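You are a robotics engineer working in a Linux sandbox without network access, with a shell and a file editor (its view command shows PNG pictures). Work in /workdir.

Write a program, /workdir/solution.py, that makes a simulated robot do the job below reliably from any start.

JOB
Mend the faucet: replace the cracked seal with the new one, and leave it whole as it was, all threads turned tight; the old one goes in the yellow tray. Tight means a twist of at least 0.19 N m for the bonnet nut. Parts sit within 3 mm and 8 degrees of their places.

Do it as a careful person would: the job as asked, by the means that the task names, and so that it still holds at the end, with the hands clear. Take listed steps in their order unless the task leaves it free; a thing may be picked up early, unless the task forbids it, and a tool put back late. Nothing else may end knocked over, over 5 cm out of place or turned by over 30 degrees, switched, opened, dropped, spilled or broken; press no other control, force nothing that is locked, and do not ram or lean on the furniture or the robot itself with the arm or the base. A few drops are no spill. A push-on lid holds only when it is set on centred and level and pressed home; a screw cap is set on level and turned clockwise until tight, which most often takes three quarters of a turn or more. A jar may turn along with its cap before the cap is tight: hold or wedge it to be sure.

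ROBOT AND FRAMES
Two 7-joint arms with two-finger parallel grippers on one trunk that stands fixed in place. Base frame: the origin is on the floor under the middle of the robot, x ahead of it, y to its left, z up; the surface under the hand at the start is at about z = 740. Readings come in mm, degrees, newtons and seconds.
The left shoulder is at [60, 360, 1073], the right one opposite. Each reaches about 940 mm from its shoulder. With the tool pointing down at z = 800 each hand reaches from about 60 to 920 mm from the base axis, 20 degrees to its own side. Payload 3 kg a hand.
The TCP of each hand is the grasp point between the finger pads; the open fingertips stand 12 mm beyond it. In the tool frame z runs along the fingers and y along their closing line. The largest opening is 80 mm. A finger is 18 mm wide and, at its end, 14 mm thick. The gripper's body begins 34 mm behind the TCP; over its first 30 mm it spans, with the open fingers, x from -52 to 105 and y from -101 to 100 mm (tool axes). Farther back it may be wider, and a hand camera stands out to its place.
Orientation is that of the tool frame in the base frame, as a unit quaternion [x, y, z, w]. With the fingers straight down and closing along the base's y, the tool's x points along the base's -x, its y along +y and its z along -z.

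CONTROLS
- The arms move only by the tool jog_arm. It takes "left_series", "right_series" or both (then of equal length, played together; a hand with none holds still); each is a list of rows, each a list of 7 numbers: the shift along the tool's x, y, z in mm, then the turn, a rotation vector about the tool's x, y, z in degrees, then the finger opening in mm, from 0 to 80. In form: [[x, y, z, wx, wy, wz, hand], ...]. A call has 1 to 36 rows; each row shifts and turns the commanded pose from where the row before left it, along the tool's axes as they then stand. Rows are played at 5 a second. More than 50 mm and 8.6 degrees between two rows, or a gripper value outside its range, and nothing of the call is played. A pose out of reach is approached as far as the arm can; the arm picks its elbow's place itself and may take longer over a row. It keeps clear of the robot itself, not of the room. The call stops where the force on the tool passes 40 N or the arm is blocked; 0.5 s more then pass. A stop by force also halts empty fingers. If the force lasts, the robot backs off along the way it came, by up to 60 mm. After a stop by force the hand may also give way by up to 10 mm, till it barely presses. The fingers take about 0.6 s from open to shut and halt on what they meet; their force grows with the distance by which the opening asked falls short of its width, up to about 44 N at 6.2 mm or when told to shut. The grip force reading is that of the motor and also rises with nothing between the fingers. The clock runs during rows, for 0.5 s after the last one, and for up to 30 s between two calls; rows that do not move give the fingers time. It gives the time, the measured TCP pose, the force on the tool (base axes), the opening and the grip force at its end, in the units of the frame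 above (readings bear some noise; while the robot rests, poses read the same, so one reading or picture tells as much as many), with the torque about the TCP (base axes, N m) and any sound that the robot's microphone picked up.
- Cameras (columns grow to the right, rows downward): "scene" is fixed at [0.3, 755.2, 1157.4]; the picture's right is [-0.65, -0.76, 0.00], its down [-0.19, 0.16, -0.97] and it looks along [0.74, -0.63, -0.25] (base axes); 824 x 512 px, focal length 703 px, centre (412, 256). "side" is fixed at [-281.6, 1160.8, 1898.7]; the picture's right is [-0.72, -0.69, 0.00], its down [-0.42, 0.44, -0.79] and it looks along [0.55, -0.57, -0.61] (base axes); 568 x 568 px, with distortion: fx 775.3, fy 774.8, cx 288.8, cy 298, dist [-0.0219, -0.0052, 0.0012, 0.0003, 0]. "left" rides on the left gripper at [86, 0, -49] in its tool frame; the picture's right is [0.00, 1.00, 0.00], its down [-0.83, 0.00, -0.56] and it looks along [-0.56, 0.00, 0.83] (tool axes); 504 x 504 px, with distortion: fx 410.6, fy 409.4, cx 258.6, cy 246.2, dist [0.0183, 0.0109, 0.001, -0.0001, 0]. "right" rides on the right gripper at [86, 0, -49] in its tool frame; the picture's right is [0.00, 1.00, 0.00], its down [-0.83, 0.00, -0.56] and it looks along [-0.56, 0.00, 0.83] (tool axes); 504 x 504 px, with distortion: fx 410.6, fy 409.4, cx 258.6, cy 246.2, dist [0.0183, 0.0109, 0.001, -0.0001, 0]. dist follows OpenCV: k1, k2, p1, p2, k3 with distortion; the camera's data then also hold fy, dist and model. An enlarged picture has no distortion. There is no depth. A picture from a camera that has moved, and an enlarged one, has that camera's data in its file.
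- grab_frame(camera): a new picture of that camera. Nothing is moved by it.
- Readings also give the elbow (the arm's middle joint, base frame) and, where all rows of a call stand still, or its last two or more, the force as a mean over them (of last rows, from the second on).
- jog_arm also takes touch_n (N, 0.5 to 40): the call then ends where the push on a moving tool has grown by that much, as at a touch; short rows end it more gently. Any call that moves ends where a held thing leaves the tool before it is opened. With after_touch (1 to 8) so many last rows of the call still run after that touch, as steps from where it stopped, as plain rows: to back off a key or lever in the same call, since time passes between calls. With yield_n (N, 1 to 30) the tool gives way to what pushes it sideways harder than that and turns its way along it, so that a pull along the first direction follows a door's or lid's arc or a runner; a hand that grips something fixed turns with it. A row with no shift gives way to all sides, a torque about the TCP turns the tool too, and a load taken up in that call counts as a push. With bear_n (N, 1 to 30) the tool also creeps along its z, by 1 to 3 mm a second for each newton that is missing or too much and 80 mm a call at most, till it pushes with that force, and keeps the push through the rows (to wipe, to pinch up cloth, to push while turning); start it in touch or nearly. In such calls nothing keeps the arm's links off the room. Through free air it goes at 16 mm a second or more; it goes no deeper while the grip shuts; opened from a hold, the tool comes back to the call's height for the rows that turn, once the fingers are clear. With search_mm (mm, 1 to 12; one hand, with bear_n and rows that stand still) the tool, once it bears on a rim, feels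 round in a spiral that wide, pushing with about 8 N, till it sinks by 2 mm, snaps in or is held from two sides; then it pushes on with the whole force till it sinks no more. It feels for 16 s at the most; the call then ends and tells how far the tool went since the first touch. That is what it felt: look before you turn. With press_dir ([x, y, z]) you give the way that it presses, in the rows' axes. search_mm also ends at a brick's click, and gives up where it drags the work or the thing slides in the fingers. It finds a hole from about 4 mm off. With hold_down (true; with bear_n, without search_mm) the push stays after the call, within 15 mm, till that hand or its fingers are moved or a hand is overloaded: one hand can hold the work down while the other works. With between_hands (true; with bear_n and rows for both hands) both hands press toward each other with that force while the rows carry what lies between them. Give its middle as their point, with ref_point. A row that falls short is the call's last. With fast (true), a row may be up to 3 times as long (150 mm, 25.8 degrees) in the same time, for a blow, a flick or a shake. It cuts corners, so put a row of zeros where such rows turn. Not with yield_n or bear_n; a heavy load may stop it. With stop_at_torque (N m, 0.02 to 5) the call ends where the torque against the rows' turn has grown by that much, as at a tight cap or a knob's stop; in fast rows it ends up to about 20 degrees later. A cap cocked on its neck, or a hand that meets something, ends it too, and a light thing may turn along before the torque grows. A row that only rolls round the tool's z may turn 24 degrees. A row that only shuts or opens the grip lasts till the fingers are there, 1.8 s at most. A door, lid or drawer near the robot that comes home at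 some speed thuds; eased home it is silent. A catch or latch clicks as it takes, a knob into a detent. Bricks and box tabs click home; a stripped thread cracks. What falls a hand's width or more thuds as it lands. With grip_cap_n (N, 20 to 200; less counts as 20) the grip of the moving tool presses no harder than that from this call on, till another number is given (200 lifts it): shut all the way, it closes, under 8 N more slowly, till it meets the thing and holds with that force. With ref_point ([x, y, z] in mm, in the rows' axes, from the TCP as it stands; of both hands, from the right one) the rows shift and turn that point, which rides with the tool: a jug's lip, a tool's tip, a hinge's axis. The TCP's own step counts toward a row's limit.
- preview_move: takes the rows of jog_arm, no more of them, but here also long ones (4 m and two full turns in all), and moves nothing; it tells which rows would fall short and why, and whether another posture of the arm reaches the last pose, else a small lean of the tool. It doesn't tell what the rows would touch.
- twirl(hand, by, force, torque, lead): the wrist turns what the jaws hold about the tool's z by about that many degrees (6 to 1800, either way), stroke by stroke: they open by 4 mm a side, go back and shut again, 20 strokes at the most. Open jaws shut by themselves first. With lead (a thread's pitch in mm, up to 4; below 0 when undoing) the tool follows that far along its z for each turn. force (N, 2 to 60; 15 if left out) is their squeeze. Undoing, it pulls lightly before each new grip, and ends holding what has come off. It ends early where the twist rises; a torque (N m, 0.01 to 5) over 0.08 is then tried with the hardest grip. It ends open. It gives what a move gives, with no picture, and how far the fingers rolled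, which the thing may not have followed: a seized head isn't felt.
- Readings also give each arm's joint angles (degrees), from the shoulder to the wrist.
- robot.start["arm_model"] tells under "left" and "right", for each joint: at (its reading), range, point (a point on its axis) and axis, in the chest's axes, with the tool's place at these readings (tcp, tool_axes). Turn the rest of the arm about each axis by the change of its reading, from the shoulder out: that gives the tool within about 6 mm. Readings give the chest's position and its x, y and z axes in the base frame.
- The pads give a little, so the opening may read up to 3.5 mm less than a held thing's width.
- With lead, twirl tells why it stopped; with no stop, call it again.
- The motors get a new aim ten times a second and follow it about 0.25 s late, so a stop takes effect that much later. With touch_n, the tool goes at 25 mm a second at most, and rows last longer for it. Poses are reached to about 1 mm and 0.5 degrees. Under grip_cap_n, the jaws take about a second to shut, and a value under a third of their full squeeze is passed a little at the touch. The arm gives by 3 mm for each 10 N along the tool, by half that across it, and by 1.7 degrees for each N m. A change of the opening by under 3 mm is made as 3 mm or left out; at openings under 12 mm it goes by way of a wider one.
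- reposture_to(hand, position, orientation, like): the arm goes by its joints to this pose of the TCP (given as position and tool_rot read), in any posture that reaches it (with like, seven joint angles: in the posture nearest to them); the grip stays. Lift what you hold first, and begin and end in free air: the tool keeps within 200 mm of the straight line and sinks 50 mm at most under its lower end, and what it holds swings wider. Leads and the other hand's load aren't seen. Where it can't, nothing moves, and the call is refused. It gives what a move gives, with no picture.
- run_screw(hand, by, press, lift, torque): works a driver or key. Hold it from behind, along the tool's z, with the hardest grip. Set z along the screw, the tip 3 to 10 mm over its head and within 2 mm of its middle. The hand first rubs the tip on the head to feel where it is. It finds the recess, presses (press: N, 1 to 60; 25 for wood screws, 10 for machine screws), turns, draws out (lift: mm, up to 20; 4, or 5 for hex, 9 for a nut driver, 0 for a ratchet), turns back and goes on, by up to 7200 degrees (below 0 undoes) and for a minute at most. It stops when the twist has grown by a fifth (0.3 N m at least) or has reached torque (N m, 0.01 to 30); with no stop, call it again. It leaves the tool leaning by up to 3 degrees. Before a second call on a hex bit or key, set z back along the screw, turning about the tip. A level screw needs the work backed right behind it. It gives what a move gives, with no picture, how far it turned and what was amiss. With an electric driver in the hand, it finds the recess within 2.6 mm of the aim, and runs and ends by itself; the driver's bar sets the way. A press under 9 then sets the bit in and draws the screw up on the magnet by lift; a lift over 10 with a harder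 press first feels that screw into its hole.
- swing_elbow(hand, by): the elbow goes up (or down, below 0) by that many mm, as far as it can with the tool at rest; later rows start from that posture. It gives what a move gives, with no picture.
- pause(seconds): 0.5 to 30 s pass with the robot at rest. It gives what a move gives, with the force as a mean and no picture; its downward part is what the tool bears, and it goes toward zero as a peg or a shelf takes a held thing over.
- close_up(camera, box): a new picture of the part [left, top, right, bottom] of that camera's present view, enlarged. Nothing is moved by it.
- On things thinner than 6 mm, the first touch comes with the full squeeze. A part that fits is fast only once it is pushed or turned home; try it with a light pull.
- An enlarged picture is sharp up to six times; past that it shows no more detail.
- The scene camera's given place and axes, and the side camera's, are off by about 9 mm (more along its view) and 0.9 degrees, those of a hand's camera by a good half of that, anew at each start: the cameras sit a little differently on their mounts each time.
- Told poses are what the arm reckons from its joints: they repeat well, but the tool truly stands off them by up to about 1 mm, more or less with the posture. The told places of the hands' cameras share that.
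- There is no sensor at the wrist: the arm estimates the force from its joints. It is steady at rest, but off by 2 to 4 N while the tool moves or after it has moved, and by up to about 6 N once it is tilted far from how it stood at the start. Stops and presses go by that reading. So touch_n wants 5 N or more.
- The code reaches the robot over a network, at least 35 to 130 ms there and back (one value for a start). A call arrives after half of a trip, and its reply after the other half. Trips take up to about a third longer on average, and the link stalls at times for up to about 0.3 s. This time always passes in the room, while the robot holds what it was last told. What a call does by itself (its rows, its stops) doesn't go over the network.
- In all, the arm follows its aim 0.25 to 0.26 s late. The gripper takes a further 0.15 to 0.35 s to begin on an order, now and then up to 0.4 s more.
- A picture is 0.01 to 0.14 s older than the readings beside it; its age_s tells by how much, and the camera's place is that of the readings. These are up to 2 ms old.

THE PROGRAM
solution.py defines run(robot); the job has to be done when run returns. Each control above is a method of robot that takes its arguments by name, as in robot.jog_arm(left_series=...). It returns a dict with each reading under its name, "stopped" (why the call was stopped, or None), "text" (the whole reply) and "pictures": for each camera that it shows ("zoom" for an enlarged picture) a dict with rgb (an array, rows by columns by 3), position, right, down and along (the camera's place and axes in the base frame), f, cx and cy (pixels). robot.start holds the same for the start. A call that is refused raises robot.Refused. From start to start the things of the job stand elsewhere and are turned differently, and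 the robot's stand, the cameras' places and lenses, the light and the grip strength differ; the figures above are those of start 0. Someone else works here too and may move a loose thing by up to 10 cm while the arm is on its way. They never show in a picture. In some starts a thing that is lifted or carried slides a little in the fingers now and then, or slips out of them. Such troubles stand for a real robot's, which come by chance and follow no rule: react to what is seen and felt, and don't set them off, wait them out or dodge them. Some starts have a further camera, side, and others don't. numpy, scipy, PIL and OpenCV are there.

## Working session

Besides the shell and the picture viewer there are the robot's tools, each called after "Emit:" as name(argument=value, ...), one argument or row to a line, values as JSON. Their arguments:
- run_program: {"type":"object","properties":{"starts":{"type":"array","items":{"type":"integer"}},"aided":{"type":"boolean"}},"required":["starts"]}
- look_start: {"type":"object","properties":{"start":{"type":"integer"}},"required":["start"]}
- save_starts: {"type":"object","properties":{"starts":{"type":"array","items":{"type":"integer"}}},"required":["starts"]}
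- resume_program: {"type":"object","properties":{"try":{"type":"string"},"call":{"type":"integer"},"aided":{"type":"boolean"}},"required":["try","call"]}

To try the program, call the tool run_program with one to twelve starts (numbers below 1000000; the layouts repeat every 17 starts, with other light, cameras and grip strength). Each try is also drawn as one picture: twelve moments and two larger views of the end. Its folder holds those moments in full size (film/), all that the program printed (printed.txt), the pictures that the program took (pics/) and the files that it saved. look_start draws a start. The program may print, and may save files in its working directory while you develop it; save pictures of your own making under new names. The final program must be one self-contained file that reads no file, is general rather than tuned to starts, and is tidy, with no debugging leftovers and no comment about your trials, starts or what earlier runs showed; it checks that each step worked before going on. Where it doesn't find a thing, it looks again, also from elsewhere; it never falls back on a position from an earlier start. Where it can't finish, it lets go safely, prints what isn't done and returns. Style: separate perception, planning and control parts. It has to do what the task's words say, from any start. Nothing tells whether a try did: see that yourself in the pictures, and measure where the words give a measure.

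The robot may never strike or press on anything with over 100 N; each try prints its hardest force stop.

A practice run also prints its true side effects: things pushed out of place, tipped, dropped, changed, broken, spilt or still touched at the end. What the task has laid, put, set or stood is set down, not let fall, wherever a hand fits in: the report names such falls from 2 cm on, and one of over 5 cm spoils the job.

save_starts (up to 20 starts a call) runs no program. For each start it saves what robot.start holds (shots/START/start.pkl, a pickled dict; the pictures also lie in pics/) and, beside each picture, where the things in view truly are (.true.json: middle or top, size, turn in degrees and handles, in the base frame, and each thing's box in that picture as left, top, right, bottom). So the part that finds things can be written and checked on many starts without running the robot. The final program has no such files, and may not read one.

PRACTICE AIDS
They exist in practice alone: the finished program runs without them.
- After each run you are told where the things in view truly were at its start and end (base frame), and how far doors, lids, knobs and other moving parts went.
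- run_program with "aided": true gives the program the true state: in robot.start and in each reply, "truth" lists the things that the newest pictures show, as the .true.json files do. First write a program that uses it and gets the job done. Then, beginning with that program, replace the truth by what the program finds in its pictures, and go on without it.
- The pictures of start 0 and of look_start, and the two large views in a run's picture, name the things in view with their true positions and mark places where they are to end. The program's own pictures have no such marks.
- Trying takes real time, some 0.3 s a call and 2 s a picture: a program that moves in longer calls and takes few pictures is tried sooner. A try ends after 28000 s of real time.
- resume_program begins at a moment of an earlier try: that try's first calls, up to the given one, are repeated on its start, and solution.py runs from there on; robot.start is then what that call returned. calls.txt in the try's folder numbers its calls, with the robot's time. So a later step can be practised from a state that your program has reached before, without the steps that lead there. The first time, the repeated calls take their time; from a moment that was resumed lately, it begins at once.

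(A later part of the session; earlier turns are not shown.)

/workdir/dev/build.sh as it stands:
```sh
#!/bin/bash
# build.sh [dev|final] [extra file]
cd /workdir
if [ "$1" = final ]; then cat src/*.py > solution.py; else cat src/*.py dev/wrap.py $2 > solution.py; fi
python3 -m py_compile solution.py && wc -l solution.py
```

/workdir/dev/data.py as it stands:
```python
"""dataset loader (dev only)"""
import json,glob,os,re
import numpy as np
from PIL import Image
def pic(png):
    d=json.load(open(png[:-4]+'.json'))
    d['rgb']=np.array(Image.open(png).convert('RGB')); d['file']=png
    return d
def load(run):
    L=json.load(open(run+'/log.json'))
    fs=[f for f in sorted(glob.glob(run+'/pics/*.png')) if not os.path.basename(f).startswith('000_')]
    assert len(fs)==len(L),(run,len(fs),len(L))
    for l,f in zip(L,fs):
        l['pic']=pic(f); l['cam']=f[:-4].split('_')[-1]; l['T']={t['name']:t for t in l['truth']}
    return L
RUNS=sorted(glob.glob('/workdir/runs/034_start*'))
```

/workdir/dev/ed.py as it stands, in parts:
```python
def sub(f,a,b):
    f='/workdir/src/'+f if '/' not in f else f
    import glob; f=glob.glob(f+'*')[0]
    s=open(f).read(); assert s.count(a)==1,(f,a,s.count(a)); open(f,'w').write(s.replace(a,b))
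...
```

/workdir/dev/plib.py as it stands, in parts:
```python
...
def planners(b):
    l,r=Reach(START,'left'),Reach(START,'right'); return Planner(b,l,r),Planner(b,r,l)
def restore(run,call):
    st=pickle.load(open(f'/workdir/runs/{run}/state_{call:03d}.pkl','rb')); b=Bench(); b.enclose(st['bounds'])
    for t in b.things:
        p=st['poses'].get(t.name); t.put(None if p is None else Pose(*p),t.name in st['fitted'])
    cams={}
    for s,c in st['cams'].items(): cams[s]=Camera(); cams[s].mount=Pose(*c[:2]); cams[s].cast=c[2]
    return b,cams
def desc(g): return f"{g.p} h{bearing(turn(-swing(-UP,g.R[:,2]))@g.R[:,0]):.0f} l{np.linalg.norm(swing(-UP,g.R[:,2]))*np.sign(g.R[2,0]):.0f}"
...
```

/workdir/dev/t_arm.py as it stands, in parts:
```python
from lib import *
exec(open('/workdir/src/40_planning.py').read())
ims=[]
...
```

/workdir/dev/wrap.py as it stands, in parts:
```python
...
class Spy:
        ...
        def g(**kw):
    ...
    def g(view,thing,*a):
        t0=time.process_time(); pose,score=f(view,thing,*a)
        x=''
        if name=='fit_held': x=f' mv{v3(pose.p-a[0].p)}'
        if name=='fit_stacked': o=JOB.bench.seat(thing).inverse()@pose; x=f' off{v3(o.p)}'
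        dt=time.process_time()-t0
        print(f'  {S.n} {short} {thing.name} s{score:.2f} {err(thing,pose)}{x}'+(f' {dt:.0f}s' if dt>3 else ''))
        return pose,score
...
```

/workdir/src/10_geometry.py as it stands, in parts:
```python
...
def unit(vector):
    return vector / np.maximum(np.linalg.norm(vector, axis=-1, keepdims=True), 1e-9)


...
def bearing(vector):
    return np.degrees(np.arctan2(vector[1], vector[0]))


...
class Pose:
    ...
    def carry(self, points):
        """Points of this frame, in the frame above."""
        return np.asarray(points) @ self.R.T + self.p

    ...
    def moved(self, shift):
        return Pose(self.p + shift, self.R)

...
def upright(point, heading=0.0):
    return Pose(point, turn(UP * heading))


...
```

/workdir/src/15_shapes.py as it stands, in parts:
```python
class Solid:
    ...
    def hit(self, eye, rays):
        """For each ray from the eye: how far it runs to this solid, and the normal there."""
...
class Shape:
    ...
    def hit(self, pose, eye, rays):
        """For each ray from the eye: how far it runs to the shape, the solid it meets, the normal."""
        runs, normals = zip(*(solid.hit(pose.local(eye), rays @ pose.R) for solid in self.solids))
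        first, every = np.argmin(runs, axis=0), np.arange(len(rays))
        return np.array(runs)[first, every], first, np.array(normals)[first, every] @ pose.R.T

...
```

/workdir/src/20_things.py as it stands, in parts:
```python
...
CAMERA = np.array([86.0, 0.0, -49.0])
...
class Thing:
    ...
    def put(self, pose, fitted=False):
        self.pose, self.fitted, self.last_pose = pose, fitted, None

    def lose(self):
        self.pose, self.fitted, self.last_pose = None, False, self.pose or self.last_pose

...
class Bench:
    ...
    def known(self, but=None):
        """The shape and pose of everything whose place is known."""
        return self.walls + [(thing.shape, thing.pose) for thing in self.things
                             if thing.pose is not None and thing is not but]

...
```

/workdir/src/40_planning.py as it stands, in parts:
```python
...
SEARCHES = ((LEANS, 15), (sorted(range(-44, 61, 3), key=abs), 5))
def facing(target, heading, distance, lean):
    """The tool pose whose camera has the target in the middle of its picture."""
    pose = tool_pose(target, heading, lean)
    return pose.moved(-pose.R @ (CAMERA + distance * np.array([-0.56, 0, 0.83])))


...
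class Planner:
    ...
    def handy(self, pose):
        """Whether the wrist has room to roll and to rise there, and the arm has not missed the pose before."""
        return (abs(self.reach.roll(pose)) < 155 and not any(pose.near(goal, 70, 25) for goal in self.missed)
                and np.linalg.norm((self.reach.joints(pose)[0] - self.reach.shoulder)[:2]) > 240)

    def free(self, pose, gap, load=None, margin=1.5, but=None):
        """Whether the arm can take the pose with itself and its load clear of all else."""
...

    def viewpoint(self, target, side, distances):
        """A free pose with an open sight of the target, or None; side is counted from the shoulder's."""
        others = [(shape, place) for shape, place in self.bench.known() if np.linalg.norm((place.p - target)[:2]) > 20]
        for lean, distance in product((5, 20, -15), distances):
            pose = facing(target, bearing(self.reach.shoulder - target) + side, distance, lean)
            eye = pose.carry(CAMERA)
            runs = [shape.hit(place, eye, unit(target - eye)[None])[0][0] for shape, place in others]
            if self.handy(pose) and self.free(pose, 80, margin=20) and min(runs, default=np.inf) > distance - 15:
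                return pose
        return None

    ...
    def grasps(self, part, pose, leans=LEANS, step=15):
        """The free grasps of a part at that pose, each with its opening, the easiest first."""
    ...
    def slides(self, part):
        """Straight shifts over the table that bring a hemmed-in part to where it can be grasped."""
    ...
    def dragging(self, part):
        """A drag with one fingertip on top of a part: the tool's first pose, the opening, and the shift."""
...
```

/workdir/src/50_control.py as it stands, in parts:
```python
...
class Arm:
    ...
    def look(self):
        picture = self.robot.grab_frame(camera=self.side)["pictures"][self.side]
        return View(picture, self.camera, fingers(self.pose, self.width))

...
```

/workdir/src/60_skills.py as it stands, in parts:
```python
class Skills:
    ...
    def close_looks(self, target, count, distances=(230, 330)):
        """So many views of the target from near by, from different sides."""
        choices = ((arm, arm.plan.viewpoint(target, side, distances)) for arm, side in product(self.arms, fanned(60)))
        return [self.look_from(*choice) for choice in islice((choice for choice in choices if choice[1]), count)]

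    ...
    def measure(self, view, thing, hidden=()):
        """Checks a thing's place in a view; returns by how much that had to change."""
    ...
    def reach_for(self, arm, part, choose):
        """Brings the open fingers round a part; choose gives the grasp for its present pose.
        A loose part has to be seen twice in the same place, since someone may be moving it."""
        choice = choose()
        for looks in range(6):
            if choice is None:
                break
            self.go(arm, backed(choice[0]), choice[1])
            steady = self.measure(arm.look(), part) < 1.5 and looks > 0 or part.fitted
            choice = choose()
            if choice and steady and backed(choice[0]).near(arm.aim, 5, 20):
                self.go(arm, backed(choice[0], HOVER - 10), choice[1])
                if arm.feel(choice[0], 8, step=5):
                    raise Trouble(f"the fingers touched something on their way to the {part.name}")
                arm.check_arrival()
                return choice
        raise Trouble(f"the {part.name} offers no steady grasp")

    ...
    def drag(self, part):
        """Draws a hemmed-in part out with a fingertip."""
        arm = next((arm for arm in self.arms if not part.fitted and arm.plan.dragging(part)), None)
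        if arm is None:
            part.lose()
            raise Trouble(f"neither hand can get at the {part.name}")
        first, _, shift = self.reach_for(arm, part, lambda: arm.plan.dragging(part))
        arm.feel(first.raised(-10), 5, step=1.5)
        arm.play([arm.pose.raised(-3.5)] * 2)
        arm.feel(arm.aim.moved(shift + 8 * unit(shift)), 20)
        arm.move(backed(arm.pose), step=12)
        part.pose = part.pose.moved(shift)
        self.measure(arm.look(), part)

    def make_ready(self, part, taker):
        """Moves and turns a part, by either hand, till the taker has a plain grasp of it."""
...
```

```bash
cd /workdir && cat src/70_job.py; cat dev/wrap.py dev/plib.py dev/sum.sh dev/resume.sh dev/pr.sh
```

```text
# ----------------------------------------------------------------------- job

class Job(Skills):
    """The repair, step by step; each step is tried again from what is then seen if it goes wrong."""

    ATTEMPTS = 10
    NUDGES = ((0, 0), (0, 0), (0, 0.7), (0, -0.7), (0, 0), (0.7, 0), (0, 1.2), (0, -1.2), (-0.7, 0))

    def __init__(self, robot):
        super().__init__(robot)
        self.shots, self.more_shots = [], self.lookouts()
        self.nudges = {part: cycle(self.NUDGES) for part in self.bench.parts}

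    def shoot(self):
        """Adds a view from the next lookout to the survey; returns whether there was one left."""
        for arm, pose in islice(self.more_shots, 1):
            self.shots.append((arm, self.look_from(arm, pose)))
            return True
        return False

    def spot(self, thing):
        """Finds a thing in the survey's views, and takes more of them if they do not show it."""
        while True:
            views = [view for _, view in self.shots]
            pose, score = identify(views, thing, self.bench.known(but=thing), self.bench.bounds)
            if score > self.SEEN:
                thing.put(pose)
                return
            if not self.shoot():
                raise Trouble(f"the {thing.name} is nowhere to be seen")

    def survey(self):
        bench = self.bench
        for _ in range(3 - len(self.shots)):
            self.shoot()
        bench.enclose(table_bounds([view for _, view in self.shots]))
        if bench.faucet.pose is None:
            self.spot(bench.whole)
            self.place_faucet(bench.whole.pose)
        self.spot(bench.leaflet)

    def place_faucet(self, pose):
        bench = self.bench
        bench.faucet.pose = upright(pose.at_height(TABLE).p, pose.heading)
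        for part in (bench.old_seal, bench.cartridge, bench.nut, bench.sleeve, bench.handle):
            part.put(bench.seat(part), fitted=True)

    def calibrate(self, arm):
        """Looks at the faucet from several sides till the camera's mount accounts for all the views.
        The left camera, which guides the fitting, also fixes the faucet's place."""
        faucet, views = self.bench.faucet, [view for owner, view in self.shots if owner is arm]
        sides, slack = ((60, 0, -60, -120, -170), 10.0) if arm is self.left else ((-60, 0, 60), 0.5)
        for offset, enough in ((0, 0.5), (-25, 0.5), (20, 0.35)):
            poses = [arm.plan.viewpoint(faucet.pose.carry(UP * 140), side + offset, (240, 300, 380)) for side in sides]
            views += [self.look_from(arm, pose) for pose in poses if pose]
            mount, pose, support = calibrate(views, self.bench.whole.shape, faucet.pose, slack)
            if support > enough and len(views) >= len(sides):
                arm.camera.mount = mount
                if arm is self.left:
                    self.place_faucet(pose)
                return
        raise Trouble(f"the {arm.side} camera's pictures of the faucet do not agree")

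    def pick(self, part):
        """Takes a part in the left hand, from the table or off the faucet."""
        arm, bench = self.left, self.bench
        self.reach_plainly(arm, part)
        if part is bench.old_seal and bench.seated(part):
            bench.faucet.pose = Pose(part.pose.at_height(TABLE).p, bench.faucet.pose.R)
        if part is bench.nut and part.fitted:
            self.unscrew(arm, part)
            self.take(arm, part, pull=15)
        else:
            self.take(arm, part)

    def unscrew(self, arm, nut):
        """Turns the nut back till it comes off, or till the hand has followed the whole thread and more."""
        top = self.bench.seat(nut).p[2] + THREAD_LENGTH
        for _ in range(5):
            turns = (top + nut.grips[0] - arm.pose.p[2]) / PITCH + 1
            if turns < 0.3:
                break
            if "come off" in arm.twirl(by=-360 * min(turns, 5), force=30, lead=-PITCH):
                top = arm.pose.p[2] - nut.grips[0]
                break
        nut.pose = upright(arm.pose.at_height(top).p, arm.pose.heading)

    def take_off(self, part):
        if part.fitted:
            self.pick(part)
            self.park(self.left, self.left)

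    def lies_in_tray(self, seal):
        """Whether the seal was last seen in the tray, and a new look bears that out."""
        bench = self.bench
        for view in self.close_looks(bench.tray.middle, 1) if bench.in_tray(seal.middle) else ():
            self.measure(view, bench.tray)
            self.measure(view, seal)
        return bench.in_tray(seal.middle)

    def discard(self, seal):
        """Lays the cracked seal in the tray, with a hand that reaches it."""
        if self.lies_in_tray(seal):
            return
        load = seal, tool_pose(UP * seal.grips[0], 0).inverse()
        arm = next((arm for arm in self.arms if arm.plan.discarding(load)), None)
        if arm is None:
            raise Trouble("neither hand reaches the tray")
        if arm is self.left:
            self.pick(seal)
        else:
            self.take_off(seal)
            self.reach_plainly(arm, seal)
            self.take(arm, seal)
        for tool, _ in filter(None, [arm.plan.discarding(arm.load)]):
            self.go(arm, tool.raised(130))
            self.measure(arm.look(), self.bench.tray, hidden=[(seal.shape, arm.pose @ arm.load[1])])
        self.set_down(arm, lambda: arm.plan.discarding(arm.load))
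        if not self.lies_in_tray(seal):
            raise Trouble("the cracked seal missed the tray")

    def lower_onto_seat(self, arm, part):
        """Lowers the held part till it is down, or on its thread or its catch; returns whether it got there.
        Where a hard part sticks, the hand feels round for the fit. A soft one tips in the fingers toward
        what it has caught on, which shows how far off it was held."""
        def stuck():
            return arm.pose.p[2] - seating.p[2] > part.leeway

        seating = arm.plan.seating(arm.load)
        entry = arm.plan.clear_of(seating, arm.width, arm.load).p[2] - seating.p[2]
        self.go(arm, seating.raised(entry + 4))
        self.check_hold(arm)
        seating = arm.plan.seating(arm.load) @ Pose((*next(self.nudges[part]), 0))
        arm.move(seating.raised(entry), step=4)
        arm.move(seating.raised(entry - 4), step=2)
        arm.feel(seating.raised(-4), 7)
        if stuck() and not part.squeeze:
            arm.search()
        if not stuck():
            return True
        pushed = arm.pose
        arm.move(seating.raised(entry), step=5)
        if part.squeeze:
            self.check_hold(arm)
            off = (self.bench.seat(part).p - pushed.carry(arm.load[1].p))[:2] @ pushed.R[:2, 0]
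            arm.load = part, arm.load[1].moved((np.clip(off, -2, 2), 0, 0))
        return False

    def insert(self, arm, part):
        """Tries a few times; a cartridge that fell may also be held a quarter turn off its pins."""
        for spin in (-90, 90, -90, 90):
            if self.lower_onto_seat(arm, part):
                return
            if part is self.bench.cartridge:
                arm.load = part, arm.load[1] @ upright((0, 0, 0), spin)
        raise Trouble(f"the {part.name} does not go in")

    def tighten(self, arm):
        return any("torque asked for" in arm.twirl(by=1800, force=20, lead=PITCH, torque=0.4) for _ in range(5))

    def press_home(self, arm, part):
        """Presses on the top of a part with the fingertips."""
        top = tool_pose(part.pose.carry(UP * (part.shape.high[2] + 12)), self.bench.faucet.pose.heading)
        self.go(arm, top.raised(8), part.width - 26)
        arm.feel(top.raised(-20), 30, step=2)
        arm.move(top.raised(10), step=12)

    def inspect(self, part):
        """Looks at a fitted part from where the hand would reach for it."""
        seat = self.bench.seat(part)
        self.go(self.left, backed(tool_pose(seat.carry(UP * part.grips[0]), seat.heading)), part.opening)
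        self.measure(self.left.look(), part)

    def expect_ring(self):
        """The ring has come along on the cartridge's neck, unless that was seen bare."""
        bench = self.bench
        bench.ring.put(bench.seat(bench.ring), fitted=True)
        if bench.cartridge.shape is CARTRIDGE:
            bench.ring.lose()
            self.find(bench.ring)
        bench.cartridge.shape = CARTRIDGE

    def put_on(self, part):
        arm, bench, firm = self.left, self.bench, True
        if part is bench.ring and part.pose is None:
            self.expect_ring()
        if part is bench.nut or not bench.seated(part):
            self.pick(part)
            self.insert(arm, part)
            firm = part is not bench.nut or self.tighten(arm)
            self.let_go(arm, part.opening, fitted=True)
        if part is bench.sleeve:
            self.press_home(arm, part)
        self.inspect(part)
        if not (firm and bench.seated(part)):
            raise Trouble(f"the {part.name} does not sit right")

    def persist(self, step, *things):
        """Runs a step till it works; poses that an arm misses are avoided for the next few attempts."""
        for attempt in range(self.ATTEMPTS):
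            for arm in self.arms if attempt % 4 == 0 else ():
                arm.plan.missed.clear()
            try:
                self.regain()
                return step(*things)
            except (Trouble, self.robot.Refused) as trouble:
                if attempt == self.ATTEMPTS - 1:
                    raise
                print(f"Trying again: {trouble}")

    def steps(self):
        bench = self.bench
        yield "look over the table", self.survey
        for arm in self.arms:
            yield f"calibrate the {arm.side} camera", self.calibrate, arm
        for thing in (bench.leaflet, bench.tray, bench.new_seal):
            yield f"find the {thing.name}", self.spot, thing
        for part in (bench.handle, bench.sleeve, bench.nut, bench.cartridge):
            yield f"take off the {part.name}", self.take_off, part
        yield "lay the cracked seal in the tray", self.discard, bench.old_seal
        for part in (bench.new_seal, bench.cartridge, bench.ring, bench.nut, bench.sleeve, bench.handle):
            yield f"put on the {part.name}", self.put_on, part
        yield "see that the cracked seal is still in the tray", self.discard, bench.old_seal

    def stand_clear(self):
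        for arm, release in product(self.arms, (self.put_aside, self.lower_and_leave)):
            with suppress(Trouble, self.robot.Refused):
                if arm.load:
                    release(arm)
        with suppress(Trouble, self.robot.Refused):
            self.busy.travel(self.busy.reach.rest, 80)


def run(robot):
    job = Job(robot)
    steps = list(job.steps())
    try:
        while steps:
            job.persist(*steps[0][1:])
            steps.pop(0)
        print("The faucet is mended.")
    except (Trouble, robot.Refused) as trouble:
        print(f"Stopped: {trouble}. Not done: {', '.join(step[0] for step in steps)}.")
    finally:
        job.stand_clear()


# ======================= dev wrapper (not part of the solution) =======================
import json, time, traceback, pickle, base64
np.set_printoptions(precision=1, suppress=True, linewidth=220)
TR={}; NAMES={'cracked seal':'cracked seal','new seal':'new seal','cartridge':'faucet cartridge','nut':'bonnet nut','sleeve':'trim sleeve','handle':'faucet handle','tray':'yellow tray','leaflet':'faucet leaflet','ring':'pressure ring'}
STATE=None; HOOK={}; ARMLOG=[]
class Spy:
    def __init__(s,robot):
        s.r=robot; s.start=robot.start; s.Refused=robot.Refused; s.n=0; s.log=[]; s.last=robot.start; s.fresh=set(); s.elbow=0
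        for t in robot.start.get('truth',[]): TR[t['name']]=t
    def __getattr__(s,name):
        f=getattr(s.r,name)
        def g(**kw):
            res=f(**kw); s.n+=1; was=s.last
            if 'left_position' in res: s.last=res; s.elbow=min(s.elbow,res['right_elbow'][1]); ARMLOG.append({'call':s.n,**{k:list(res[k]) for k in res if k.endswith(('_position','_tool_rot','_elbow','joint angles')) and k[0] in 'lr'}})
            if 'heard' in res.get('text',''): print('  ',s.n,[l[-60:] for l in res['text'].split('\n') if 'heard' in l][0])
            if name=='twirl': print('  ',s.n,'twirl',round(kw['by']),'dz %.1f'%(res['left_position'][2]-was['left_position'][2]),res['stopped'],'gap',res['left_finger_gap'],'%.0fs'%(res['time_s']-was['time_s']))
            elif res.get('stopped') and ('as much as was asked' not in res['stopped']): print('   STOPPED',s.n,res['stopped'][:(70 if 'left the' in res['stopped'] else 200)])
            for t in res.get('truth',[]): TR[t['name']]=t
            if res.get('pictures') and name=='grab_frame':
                c=kw['camera']; s.fresh={t['name'] for t in res.get('truth',[])}
                s.log.append(dict(call=s.n,tag=TAG[-1],p=list(s.last[c+'_position']),R=Rotation.from_quat(s.last[c+'_tool_rot']).as_matrix().tolist(),gap=s.last[c+'_finger_gap'],truth=res.get('truth',[])))
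                json.dump(s.log,open('log.json','w'),default=float)
            return res
        return g
TAG=['']
def v3(v): return '('+' '.join('%.1f'%x for x in v)+')'
def err(thing,pose):
    t=TR.get(NAMES.get(thing.name))
    if pose is None: return 'none'
    o=f'{v3(pose.p)} h{pose.heading:.0f} t{pose.tilt:.1f}'
    if t and t['name'] in S.fresh and 'centre' in t:
        o+=f" E{v3(pose.carry(thing.shape.middle)-t['centre'])}"
        if abs(pose.tilt-t['tilt'])>2: o+=f" tilt{t['tilt']}"
    return o
def logged(name,short):
    f=globals()[name]
    def g(view,thing,*a):
        t0=time.process_time(); pose,score=f(view,thing,*a)
        x=''
        if name=='fit_held': x=f' mv{v3(pose.p-a[0].p)}'
        if name=='fit_stacked': o=JOB.bench.seat(thing).inverse()@pose; x=f' off{v3(o.p)}'
        dt=time.process_time()-t0
        print(f'  {S.n} {short} {thing.name} s{score:.2f} {err(thing,pose)}{x}'+(f' {dt:.0f}s' if dt>3 else ''))
        return pose,score
    globals()[name]=g
for n in (('identify','id'),('track','trk'),('fit_stacked','stk'),('fit_held','held')): logged(*n)
_cal=calibrate
def calibrate(views,*a):
    m,p,s=_cal(views,*a); print(f'  {S.n} cal n{len(views)} {v3(m.p)} {v3(turn_vector(m.R))} F{v3(p.p)} {p.heading:.1f} s{s:.2f}'); return m,p,s
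_persist=Job.persist
def PR(p): return None if p is None else (p.p,p.R)
def UNP(p): return None if p is None else Pose(*p)
def persist(self,step,*parts):
    global JOB; JOB=self
    k=len(TAG)-1; TAG.append(step.__name__+' '+' '.join(getattr(p,'name',None) or p.side for p in parts)); b=self.bench
    if STATE and k<STATE['step']: return
    if STATE and k==STATE['step']:
        b.enclose(STATE['bounds'])
        for t in b.things: t.put(UNP(STATE['poses'].get(t.name)),t.name in STATE['fitted'])
        b.cartridge.shape=CARTRIDGE if STATE['bare'] else RINGED_CARTRIDGE
        for a in self.arms: c=STATE['cams'][a.side]; a.camera.mount=Pose(*c[:2]); a.camera.cast=c[2]; a.gap=STATE['gaps'][a.side]; a.aim=UNP(STATE['aims'][a.side])
        self.busy=getattr(self,STATE['busy'])
    print(f"STEP {TAG[-1]} c{S.n} t{S.last['time_s']:.0f} cpu{time.process_time():.0f}")
    state=dict(poses={t.name:PR(t.pose) for t in b.things},fitted=[p.name for p in b.parts if p.fitted],bounds=b.bounds,cams={a.side:(a.camera.mount.p,a.camera.mount.R,a.camera.cast) for a in self.arms},busy=self.busy.side,step=k,gaps={a.side:a.gap for a in self.arms},aims={a.side:PR(a.aim) for a in self.arms},bare=b.cartridge.shape is CARTRIDGE,start={k:S.start[k] for k in ('arm_model','chest position','chest axes')})
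    if k>5: pickle.dump(state,open(f'state_{S.n:03d}.pkl','wb'))
    if TAG[-1] in HOOK: HOOK[TAG[-1]](self)
    return _persist(self,step,*parts)
Job.persist=persist
_feel=Arm.feel
def feel(self,goal,force,step=3.0):
    a=self.pose; r=_feel(self,goal,force,step)
    print(f'  {S.n} feel {self.side[0]} {v3(a.p-goal.p)}>{v3(self.pose.p-goal.p)} h{self.reach.angles(goal)[0]:.0f} l{np.linalg.norm(swing(-UP,goal.R[:,2])):.0f} w{self.width:.1f}'+(' touch' if r else '')); return r
Arm.feel=feel
_run=run
def run(robot):
    global S
    S=Spy(robot)
    if STATE: S.start={**STATE['start'],**robot.start}
    try: _run(S)
    except BaseException: traceback.print_exc(file=__import__('sys').stdout)
    json.dump(ARMLOG,open('arm.json','w'),default=float)
    print(f"END calls {S.n} t{S.last['time_s']:.0f} cpu{time.process_time():.0f} elbow{S.elbow}")
    print(' '*2500)
import sys; sys.path.insert(0,'/workdir/dev')
from data import *
import pickle,time
for f in sorted(glob.glob('/workdir/src/[1-4]*.py')): exec(compile(open(f).read(),f,'exec'))
np.set_printoptions(precision=1, suppress=True, linewidth=200)
START=pickle.load(open('/workdir/shots/0/start.pkl','rb'))
def planners(b):
    l,r=Reach(START,'left'),Reach(START,'right'); return Planner(b,l,r),Planner(b,r,l)
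def restore(run,call):
    st=pickle.load(open(f'/workdir/runs/{run}/state_{call:03d}.pkl','rb')); b=Bench(); b.enclose(st['bounds'])
    for t in b.things:
        p=st['poses'].get(t.name); t.put(None if p is None else Pose(*p),t.name in st['fitted'])
    cams={}
    for s,c in st['cams'].items(): cams[s]=Camera(); cams[s].mount=Pose(*c[:2]); cams[s].cast=c[2]
    return b,cams
def desc(g): return f"{g.p} h{bearing(turn(-swing(-UP,g.R[:,2]))@g.R[:,0]):.0f} l{np.linalg.norm(swing(-UP,g.R[:,2]))*np.sign(g.R[2,0]):.0f}"
def why(P,pose,gap,load=None,but=None,margin=1.5):
    b=P.bench; limbs=P.reach.limbs(pose,gap)
    if limbs is None: return '. '
    if not P.handy(pose): return ', '
    limbs+=[(load[0].shape, pose @ load[1])] if load else []
    for n,(s,p) in zip('ffhwap',limbs):
        for t in b.things:
            if t.pose is not None and t is not but and s.meets(p,t.shape,t.pose,margin): return n+t.name[0].upper()
        for o in b.walls:
            if s.meets(p,*o,margin): return n+'W'
        for o in P.other_arm:
            if s.meets(p,*o,margin): return n+'A'
    return 'ok'
#!/bin/bash
# short summary of the last n tries
cd /workdir; for d in $(ls -d runs/* | tail -${1:-1}); do echo "== $d"; grep -E 'Trying|Stopped|mended|END|STOPPED|heard|Error|File' $d/printed.txt | cut -c1-${W:-150} | uniq -c | head -${H:-25}; done
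#!/bin/bash
# resume.sh run call [extra]
cd /workdir; python3 -c "
import base64; print('\nSTATE=pickle.loads(base64.b64decode(%r))'%base64.b64encode(open('runs/$1/state_%03d.pkl'%$2,'rb').read()))" > /tmp/state.py
dev/build.sh dev "/tmp/state.py $3"
#!/bin/bash
cd /workdir; for d in $(ls -d runs/* | tail -${1:-1}); do echo "== $d $(tail -1 $d/calls.txt)"; grep -v '^\s*$' $d/printed.txt | cut -c1-${W:-200}; done
```

```bash
cd /workdir && dev/build.sh dev && cat dev/t_cov.py && cat > dev/t_drag.py <<'EOF'
from plib import *
b,c=restore('054_start8',91); L,R=planners(b)
print({t.name:(t.pose.p if t.pose else None) for t in b.things})
s=b.old_seal
for xy in [(667.7,57.3)]:
    s.put(upright((*xy,740),20))
    for P,n in((L,'L'),(R,'R')):
        t=time.time(); g=next(P.grasps(s,s.pose,*SEARCHES[0]),None); print(n,'grasp',g and desc(g[0]),time.time()-t,flush=True)
        t=time.time(); sl=list(islice(P.slides(s),6)); print(n,'slides',sl,time.time()-t,flush=True)
        t=time.time(); d=P.dragging(s); print(n,'drag',d and (desc(d[0]),d[2]),time.time()-t,flush=True)
EOF
cd dev && timeout 500 python3 t_drag.py
```

```text
1703 solution.py
from plib import *
from multiprocessing import Pool
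b,_=restore(sys.argv[1],int(sys.argv[2])); L,R=planners(b); part=b.old_seal; F=b.faucet.pose.p
def cell(a):
    pose=upright(F+(a[0],a[1],0),20); part.put(pose)
    if any(part.shape.meets(pose,*o,-0.01-o[0].berth) for o in b.known(but=part)): return '#'
    if any(any(P.grasps(part,pose,[0])) for P in (L,R)): return '.'
    if any(any(P.grasps(part,pose)) for P in (L,R)): return ':'
    if any(any(P.grasps(part,pose,*SEARCHES[1])) for P in (L,R)): return 'f'
    if any(P.dragging(part) for P in (L,R)): return 'd'
    return 'X'
xs=range(-105,216,15); ys=range(165,-136,-15); t0=time.time()
with Pool(2) as p: res=p.map(cell,[(x,y) for y in ys for x in xs],4)
print(F,'leaflet',b.leaflet.pose.p,'tray',b.tray.pose.p,time.time()-t0)
for i,y in enumerate(ys): print('%4d'%y,' '.join(res[i*len(xs):(i+1)*len(xs)]))
{'faucet': array([719.8,  70.6, 740. ]), 'tray': array([ 808.7, -141.4,  739.7]), 'leaflet': array([877.5, 465.1, 740.9]), 'cracked seal': array([719.8,  70.6, 856. ]), 'new seal': array([689.7, -60.1, 740.4]), 'cartridge': array([540.5, -65.9, 740. ]), 'ring': None, 'nut': array([419.6, 206.2, 740. ]), 'sleeve': array([600.6, 295.3, 740.1]), 'handle': array([540.2,  80.2, 739.5])}
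L grasp None 0.21917724609375
L slides [(array([-0.5,  0.9,  0. ]), 25), (array([-0.9,  0.5,  0. ]), 25), (array([-1.,  0.,  0.]), 25), (array([-0.9, -0.5,  0. ]), 25), (array([-0.5, -0.9,  0. ]), 25), (array([-0.5,  0.9,  0. ]), 45)] 2.638237476348877
L drag ('[642.1  29.6 764.2] h-20 l0', array([-12.5,  21.7,   0. ])) 0.8996026515960693
R grasp None 0.19420361518859863
R slides [(array([-0.5,  0.9,  0. ]), 25), (array([-0.9,  0.5,  0. ]), 25), (array([-1.,  0.,  0.]), 25), (array([-0.9, -0.5,  0. ]), 25), (array([-0.5, -0.9,  0. ]), 25), (array([-0.5,  0.9,  0. ]), 45)] 2.2498881816864014
R drag ('[642.1  29.6 764.2] h-20 l0', array([-12.5,  21.7,   0. ])) 0.8003015518188477
```

```bash
cd /workdir && ls runs/054_start8; grep -v '^\s*$' runs/054_start8/printed.txt | cut -c1-170 | tail -42; (cd dev; nohup python3 t_cov.py 054_start8 91 > /tmp/cov.txt 2>&1 &)
```

```text
arm.json
calls.txt
film.png
log.json
printed.txt
solution.py
state_025.pkl
state_042.pkl
state_058.pkl
state_076.pkl
state_091.pkl
  95 feel l (-0.2 -0.8 36.2)>(0.1 -0.4 0.4) h90 l0 w56.5
  97 feel l (0.1 -0.4 -15.5)>(0.0 -0.5 0.6) h90 l0 w33.5
  98 held cracked seal s0.84 (720.7 70.5 871.8) h90 t0.4 E(-0.3 0.5 0.4) mv(0.6 -0.1 -0.7)
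   100 heard: thud
   STOPPED 100 stopped in row 9 (left hand): the held thing left the tool; the comman
Trying again: the part slipped out of the fingers
  106 id cracked seal s0.54 (668.5 57.0 740.0) h-85 t0.0 E(0.5 1.0 0.6) 9s
  110 id cracked seal s0.66 (667.7 57.3 740.0) h-84 t0.0 E(-0.3 1.3 0.6) 19s
Trying again: neither hand can get at the cracked seal
  114 stk cracked seal s0.00 (718.6 70.7 852.9) h3 t18.1 E(51.7 13.8 113.3) tilt0 off(0.1 1.5 -3.1)
  116 id cracked seal s0.49 (668.3 56.8 740.0) h98 t0.0 E(0.3 0.8 0.6) 11s
  120 id cracked seal s0.66 (667.8 57.2 740.0) h-84 t0.0 E(-0.2 1.2 0.6) 19s
Trying again: neither hand can get at the cracked seal
  124 stk cracked seal s0.00 (718.6 71.0 856.9) h94 t10.6 E(51.2 14.5 117.5) tilt0 off(0.4 1.6 0.9)
  126 id cracked seal s0.48 (668.2 56.9 740.0) h-78 t0.0 E(0.2 0.9 0.6) 9s
  130 id cracked seal s0.69 (667.7 57.3 739.8) h-84 t0.0 E(-0.3 1.3 0.4) 18s
Trying again: neither hand can get at the cracked seal
  134 stk cracked seal s0.00 (719.7 73.6 861.2) h88 t16.4 E(51.9 16.3 121.6) tilt0 off(3.0 0.4 5.2)
  136 id cracked seal s0.46 (668.3 56.9 740.0) h101 t0.0 E(0.3 0.9 0.6) 9s
  140 id cracked seal s0.67 (667.7 57.0 740.1) h-83 t0.0 E(-0.3 1.0 0.7) 19s
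Trying again: neither hand can get at the cracked seal
  144 stk cracked seal s0.00 (719.7 73.1 861.2) h87 t15.6 E(51.8 15.8 121.6) tilt0 off(2.4 0.5 5.2)
  146 id cracked seal s0.46 (668.3 56.9 740.0) h100 t0.0 E(0.3 0.9 0.6) 9s
  150 id cracked seal s0.64 (667.7 57.2 739.7) h-84 t0.0 E(-0.3 1.2 0.3) 18s
Trying again: neither hand can get at the cracked seal
  154 stk cracked seal s0.00 (719.7 72.2 854.3) h108 t16.5 E(52.3 15.0 114.7) tilt0 off(1.5 0.5 -1.7)
  156 id cracked seal s0.47 (668.1 57.1 740.0) h91 t0.0 E(0.1 1.1 0.6) 9s
  160 id cracked seal s0.66 (667.9 57.2 740.1) h-84 t0.0 E(-0.1 1.2 0.7) 24s
Trying again: neither hand can get at the cracked seal
  164 stk cracked seal s0.00 (719.1 73.7 855.8) h114 t14.1 E(51.2 16.6 116.3) tilt0 off(3.1 1.0 -0.2) 3s
  166 id cracked seal s0.50 (668.1 57.1 740.0) h99 t0.0 E(0.1 1.1 0.6) 15s
  170 id cracked seal s0.67 (667.9 57.1 740.0) h-84 t0.0 E(-0.1 1.1 0.6) 36s
Trying again: neither hand can get at the cracked seal
  174 stk cracked seal s0.00 (717.6 72.7 858.4) h93 t15.5 E(50.7 16.0 118.8) tilt0 off(2.0 2.5 2.4) 3s
  176 id cracked seal s0.46 (667.9 57.0 740.0) h-79 t0.0 E(-0.1 1.0 0.6) 15s
  180 id cracked seal s0.63 (667.7 57.1 739.8) h-84 t0.0 E(-0.3 1.1 0.4) 36s
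Trying again: neither hand can get at the cracked seal
  184 stk cracked seal s0.00 (719.6 73.0 861.0) h87 t15.5 E(51.8 15.8 121.4) tilt0 off(2.4 0.5 5.0) 3s
  186 id cracked seal s0.47 (668.3 56.9 740.0) h100 t0.0 E(0.3 0.9 0.6) 18s
  190 id cracked seal s0.65 (667.7 57.3 739.9) h-84 t0.0 E(-0.3 1.3 0.5) 34s
Stopped: neither hand can get at the cracked seal. Not done: lay the cracked seal in the tray, put on the new seal, put on the cartridge, put on the ring, put on the nut,
END calls 191 t908 cpu903 elbow-366.2
```

```bash
cd /workdir && cat > /tmp/h.py <<'EOF'

def _h(job):
    job.bench.old_seal.lose()
    for a in job.arms: a.aim=a.pose; a.gap=min(a.width,80)
HOOK['discard cracked seal']=_h
EOF
dev/resume.sh 054_start8 91 /tmp/h.py; sed -n 95,103p runs/054_start8/calls.txt | cut -c1-150
```

```text
1710 solution.py
95 368.9 s jog_arm
96 370.3 s jog_arm
97 372.9 s jog_arm
98 372.9 s grab_frame
99 374.5 s jog_arm
100 377.1 s jog_arm
101 378.5 s jog_arm
102 379.3 s jog_arm
103 380.9 s jog_arm
```

Emit:
resume_program(
  try="054_start8",
  call=101,
  aided=true,
)

```text
start 8: the program ran to its end; ended at 882 s after 121 calls; force stops 0; side effects: none; picture: runs/056_start8/film.png
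truly, at the start (base frame, mm): new seal middle [690.0, -61.0, 744.0], turned -75.0 degrees; faucet handle middle [720.0, 107.0, 936.0], turned -90.0 degrees; trim sleeve middle [720.0, 70.0, 879.0], turned -90.0 degrees; scrap top [810.0, -141.0, 744.0], turned -76.0 degrees
truly, at the end (base frame, mm): new seal middle [690.0, -61.0, 744.0], turned -75.0 degrees; faucet cartridge middle [541.0, -67.0, 774.0], turned -90.0 degrees; pressure ring middle [541.0, -67.0, 775.0], turned -90.0 degrees; faucet handle middle [540.0, 115.0, 757.0], turned -90.0 degrees; bonnet nut middle [420.0, 205.0, 773.0], turned 72.0 degrees; trim sleeve middle [601.0, 294.0, 780.0], turned -90.0 degrees; cracked seal middle [668.0, 56.0, 744.0], turned -84.0 degrees; scrap top [810.0, -141.0, 744.0], turned -76.0 degrees
```

```bash
cd /workdir && dev/pr.sh | head -50; cat /tmp/cov.txt
```

```text
== runs/056_start8 222 882.2 s jog_arm
STEP discard cracked seal c0 t378 cpu1
  4 stk cracked seal s0.00 (719.9 72.4 860.6) h89 t14.5 E(51.9 15.3 121.1) tilt0 off(1.8 -0.2 4.6)
  6 id cracked seal s0.47 (667.7 57.3 740.0) h-86 t0.0 E(-0.3 1.3 0.6) 5s
  10 id cracked seal s0.67 (667.7 57.2 740.0) h-84 t0.0 E(-0.3 1.2 0.6) 9s
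  12 trk cracked seal s0.01 (660.0 43.8 740.0) h156 t0.0 E(-8.0 -12.2 0.6)
Trying again: the cracked seal is not where it should be
  16 stk cracked seal s0.00 (719.7 71.9 861.0) h88 t9.4 E(51.9 15.2 121.5) tilt0 off(1.4 0.0 5.0)
  18 id cracked seal s0.46 (668.0 56.7 740.1) h102 t0.0 E(-0.0 0.7 0.7) 5s
  22 id cracked seal s0.66 (667.8 57.3 740.0) h-83 t0.0 E(-0.2 1.3 0.6) 9s
  24 trk cracked seal s-0.01 (655.1 41.7 740.0) h54 t0.0 E(-12.9 -14.3 0.6)
Trying again: the cracked seal is not where it should be
  28 stk cracked seal s0.00 (719.3 73.0 860.4) h87 t15.1 E(51.6 15.8 120.9) tilt0 off(2.4 0.4 4.4)
  30 id cracked seal s0.46 (668.0 56.9 740.0) h-80 t0.0 E(-0.0 0.9 0.6) 5s
  34 id cracked seal s0.66 (667.7 57.3 740.1) h-84 t0.0 E(-0.3 1.3 0.7) 9s
  36 trk cracked seal s-0.02 (651.3 37.7 740.1) h10 t0.0 E(-16.7 -18.3 0.7)
Trying again: the cracked seal is not where it should be
  40 stk cracked seal s0.00 (719.8 73.1 861.2) h88 t16.0 E(51.9 15.9 121.7) tilt0 off(2.6 -0.0 5.2)
  42 id cracked seal s0.47 (668.6 56.7 740.0) h101 t0.0 E(0.5 0.7 0.6) 4s
  46 id cracked seal s0.65 (667.8 57.3 740.1) h-84 t0.0 E(-0.2 1.3 0.7) 9s
  48 trk cracked seal s-0.01 (655.8 40.4 740.1) h60 t0.0 E(-12.2 -15.6 0.7)
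Trying again: the cracked seal is not where it should be
  52 stk cracked seal s0.00 (720.1 73.0 860.7) h88 t15.1 E(52.2 15.8 121.2) tilt0 off(2.4 -0.4 4.7)
  54 id cracked seal s0.46 (668.4 56.7 740.0) h-87 t0.0 E(0.4 0.7 0.6) 5s
  58 id cracked seal s0.64 (667.9 57.1 740.0) h-84 t0.0 E(-0.1 1.1 0.6) 9s
  60 trk cracked seal s-0.02 (651.8 40.4 740.0) h48 t0.0 E(-16.2 -15.6 0.6)
Trying again: the cracked seal is not where it should be
  64 stk cracked seal s0.00 (719.7 73.2 860.9) h89 t15.7 E(51.8 16.0 121.3) tilt0 off(2.7 0.0 4.9)
  66 id cracked seal s0.47 (667.9 57.1 740.0) h-78 t0.0 E(-0.1 1.1 0.6) 4s
  70 id cracked seal s0.66 (667.9 57.1 740.0) h-84 t0.0 E(-0.1 1.1 0.6) 9s
  72 trk cracked seal s-0.00 (656.5 45.4 740.0) h107 t0.0 E(-11.5 -10.6 0.6)
Trying again: the cracked seal is not where it should be
  76 stk cracked seal s0.00 (717.1 71.1 855.1) h92 t19.0 E(50.3 14.3 115.4) tilt0 off(0.6 2.7 -0.9)
  78 id cracked seal s0.46 (668.3 56.8 740.0) h101 t0.0 E(0.3 0.8 0.6) 5s
  82 id cracked seal s0.65 (667.7 57.2 739.9) h-84 t0.0 E(-0.3 1.2 0.5) 9s
  84 trk cracked seal s0.00 (656.7 44.8 739.9) h38 t0.0 E(-11.3 -11.2 0.5)
Trying again: the cracked seal is not where it should be
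  88 stk cracked seal s0.00 (719.4 73.2 861.0) h89 t14.8 E(51.6 16.0 121.5) tilt0 off(2.6 0.4 5.0)
  90 id cracked seal s0.46 (668.4 56.8 740.0) h-78 t0.0 E(0.4 0.8 0.6) 5s
  94 id cracked seal s0.65 (668.0 57.2 740.2) h-84 t0.0 E(0.0 1.2 0.8) 9s
  96 trk cracked seal s-0.02 (653.4 39.1 740.2) h110 t0.0 E(-14.6 -16.9 0.8)
Trying again: the cracked seal is not where it should be
  100 stk cracked seal s0.00 (719.7 72.9 861.2) h89 t14.1 E(51.8 15.8 121.7) tilt0 off(2.3 0.0 5.2)
  102 id cracked seal s0.47 (668.2 57.0 740.0) h100 t0.0 E(0.2 1.0 0.6) 5s
  106 id cracked seal s0.66 (667.8 57.3 739.8) h-84 t0.0 E(-0.2 1.3 0.4) 9s
  108 trk cracked seal s0.01 (658.9 44.5 739.8) h126 t0.0 E(-9.1 -11.5 0.4)
Trying again: the cracked seal is not where it should be
  112 stk cracked seal s0.00 (719.3 73.2 855.1) h24 t13.2 E(51.3 16.1 115.6) tilt0 off(2.6 0.5 -0.9)
  114 id cracked seal s0.46 (668.2 56.7 740.0) h-79 t0.0 E(0.2 0.7 0.6) 5s
  118 id cracked seal s0.66 (667.8 57.1 740.0) h-84 t0.0 E(-0.2 1.1 0.6) 10s
```

```bash
cd /workdir && ls runs/056_start8/pics | head -20; cat vw.py | head -30
```

```text
123_left.json
123_left.png
125_left.json
125_left.png
128_left.json
128_left.png
130_left.json
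130_left.png
132_left.json
132_left.png
135_left.json
135_left.png
137_left.json
137_left.png
139_left.json
139_left.png
141_left.json
141_left.png
143_left.json
143_left.png
from PIL import Image, ImageDraw
import sys
def mont(files,cols,name,scale=1.0,labels=True):
    ims=[Image.open(f).convert('RGB') if isinstance(f,str) else f for f in files]
    if scale!=1: ims=[i.resize((int(i.size[0]*scale),int(i.size[1]*scale)),Image.LANCZOS) for i in ims]
    w=max(i.size[0] for i in ims);h=max(i.size[1] for i in ims)
    M=Image.new('RGB',(w*cols,h*((len(ims)+cols-1)//cols)))
    for k,i in enumerate(ims):
        if labels and isinstance(files[k],str):
            ImageDraw.Draw(i).text((3,3),'/'.join(files[k].split('/')[-3:]).replace('/pics',''),fill=(255,255,0))
        M.paste(i,((k%cols)*w,(k//cols)*h))
    M.save(name)
if __name__=='__main__':
    mont(sys.argv[4:],int(sys.argv[2]),sys.argv[1],float(sys.argv[3]))
```

```bash
cd /workdir && python3 vw.py v/a.png 3 0.8 runs/056_start8/pics/{128,130,132}_left.png
```

```text
(no output)
```

View /workdir/v/a.png

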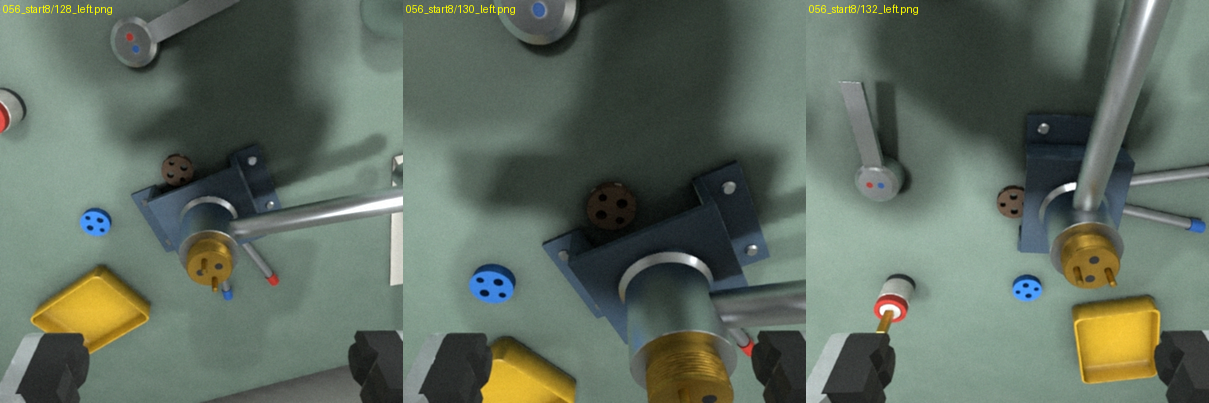

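```bash
cd /workdir && python3 vw.py v/a.png 2 1 runs/056_start8/pics/{135,137}_left.png; cat /tmp/cov.txt
```

```text
(no output)
```

View /workdir/v/a.png

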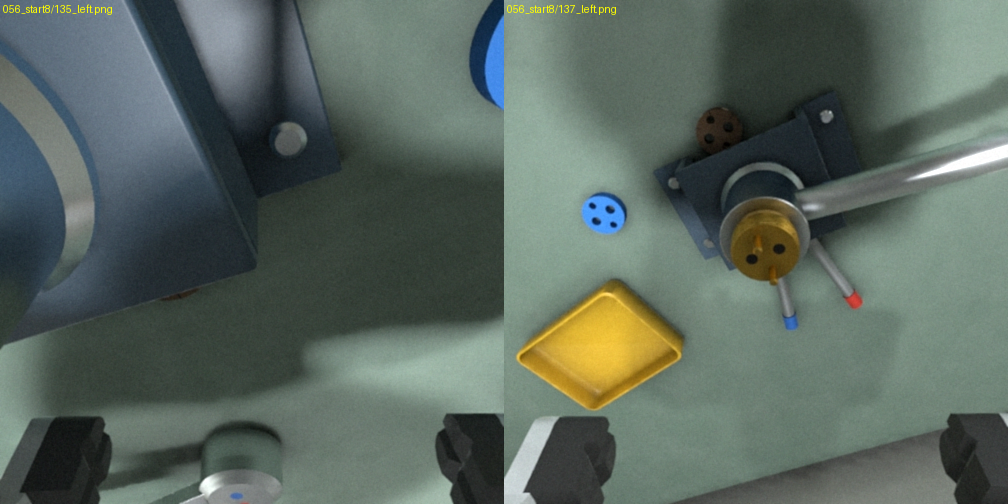

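```bash
cd /workdir/dev && cat ed.py && python3 - <<'EOF'
from ed import *
sub('40_planning','''        others = [(shape, place) for shape, place in self.bench.known() if np.linalg.norm((place.p - target)[:2]) > 20]
        for lean, distance in product((5, 20, -15), distances):
            pose = facing(target, bearing(self.reach.shoulder - target) + side, distance, lean)
            eye = pose.carry(CAMERA)
            runs = [shape.hit(place, eye, unit(target - eye)[None])[0][0] for shape, place in others]
            if self.handy(pose) and self.free(pose, 80, margin=20) and min(runs, default=np.inf) > distance - 15:
                return pose
''','''        for lean, distance in product((5, 20, -15), distances):
            pose = facing(target, bearing(self.reach.shoulder - target) + side, distance, lean)
            if self.handy(pose) and self.free(pose, 80, margin=20) and self.sees(pose, target):
                return pose
''')
sub('40_planning','''    def viewpoint(self, target, side, distances):''','''    def sees(self, pose, target, but=None):
        """Whether nothing that stands beside the target hides it from the camera at that tool pose."""
        eye = pose.carry(CAMERA)
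        return all(shape.hit(place, eye, unit(target - eye)[None])[0][0] > np.linalg.norm(target - eye) - 15
                   for shape, place in self.bench.known(but) if np.linalg.norm((place.p - target)[:2]) > 20)

    def viewpoint(self, target, side, distances):''')
sub('60_skills','''            steady = self.measure(arm.look(), part) < 1.5 and looks > 0 or part.fitted
''','''            shift = self.measure(arm.look(), part) if arm.plan.sees(arm.aim, part.middle, part) else 0
            steady = part.fitted or looks > 0 and shift < 1.5
''')
sub('60_skills','''        part.pose = part.pose.moved(shift)
        self.measure(arm.look(), part)
''','''        part.pose = part.pose.moved(shift)
        for view in self.close_looks(part.middle, 1):
            self.measure(view, part)
''')
EOF
cd ..; dev/resume.sh 054_start8 91 /tmp/h.py
```

```text
def sub(f,a,b):
    f='/workdir/src/'+f if '/' not in f else f
    import glob; f=glob.glob(f+'*')[0]
    s=open(f).read(); assert s.count(a)==1,(f,a,s.count(a)); open(f,'w').write(s.replace(a,b))
def between(f,a,b,new):
    import glob; f=glob.glob('/workdir/src/'+f+'*')[0]
    s=open(f).read(); i=s.index(a); j=s.index(b,i) if b else len(s); open(f,'w').write(s[:i]+new+s[j:])
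1715 solution.py
```

Emit:
resume_program(
  try="054_start8",
  call=101,
  aided=true,
)

```text
start 8: the program ran to its end; ended at 1005 s after 253 calls; force stops 0; side effects: none; picture: runs/057_start8/film.png
truly, at the start (base frame, mm): new seal middle [690.0, -61.0, 744.0], turned -75.0 degrees; faucet handle middle [720.0, 107.0, 936.0], turned -90.0 degrees; trim sleeve middle [720.0, 70.0, 879.0], turned -90.0 degrees; scrap top [810.0, -141.0, 744.0], turned -76.0 degrees
truly, at the end (base frame, mm): new seal middle [720.0, 70.0, 860.0], turned -90.0 degrees; faucet cartridge middle [720.0, 69.0, 899.0], turned -89.0 degrees; faucet handle middle [720.0, 106.0, 936.0], turned -89.0 degrees; bonnet nut middle [720.0, 70.0, 876.0], turned 74.0 degrees; trim sleeve middle [720.0, 70.0, 879.0], turned -85.0 degrees; cracked seal middle [809.0, -142.0, 748.0], turned -164.0 degrees; scrap top [811.0, -141.0, 744.0], turned -76.0 degrees
```

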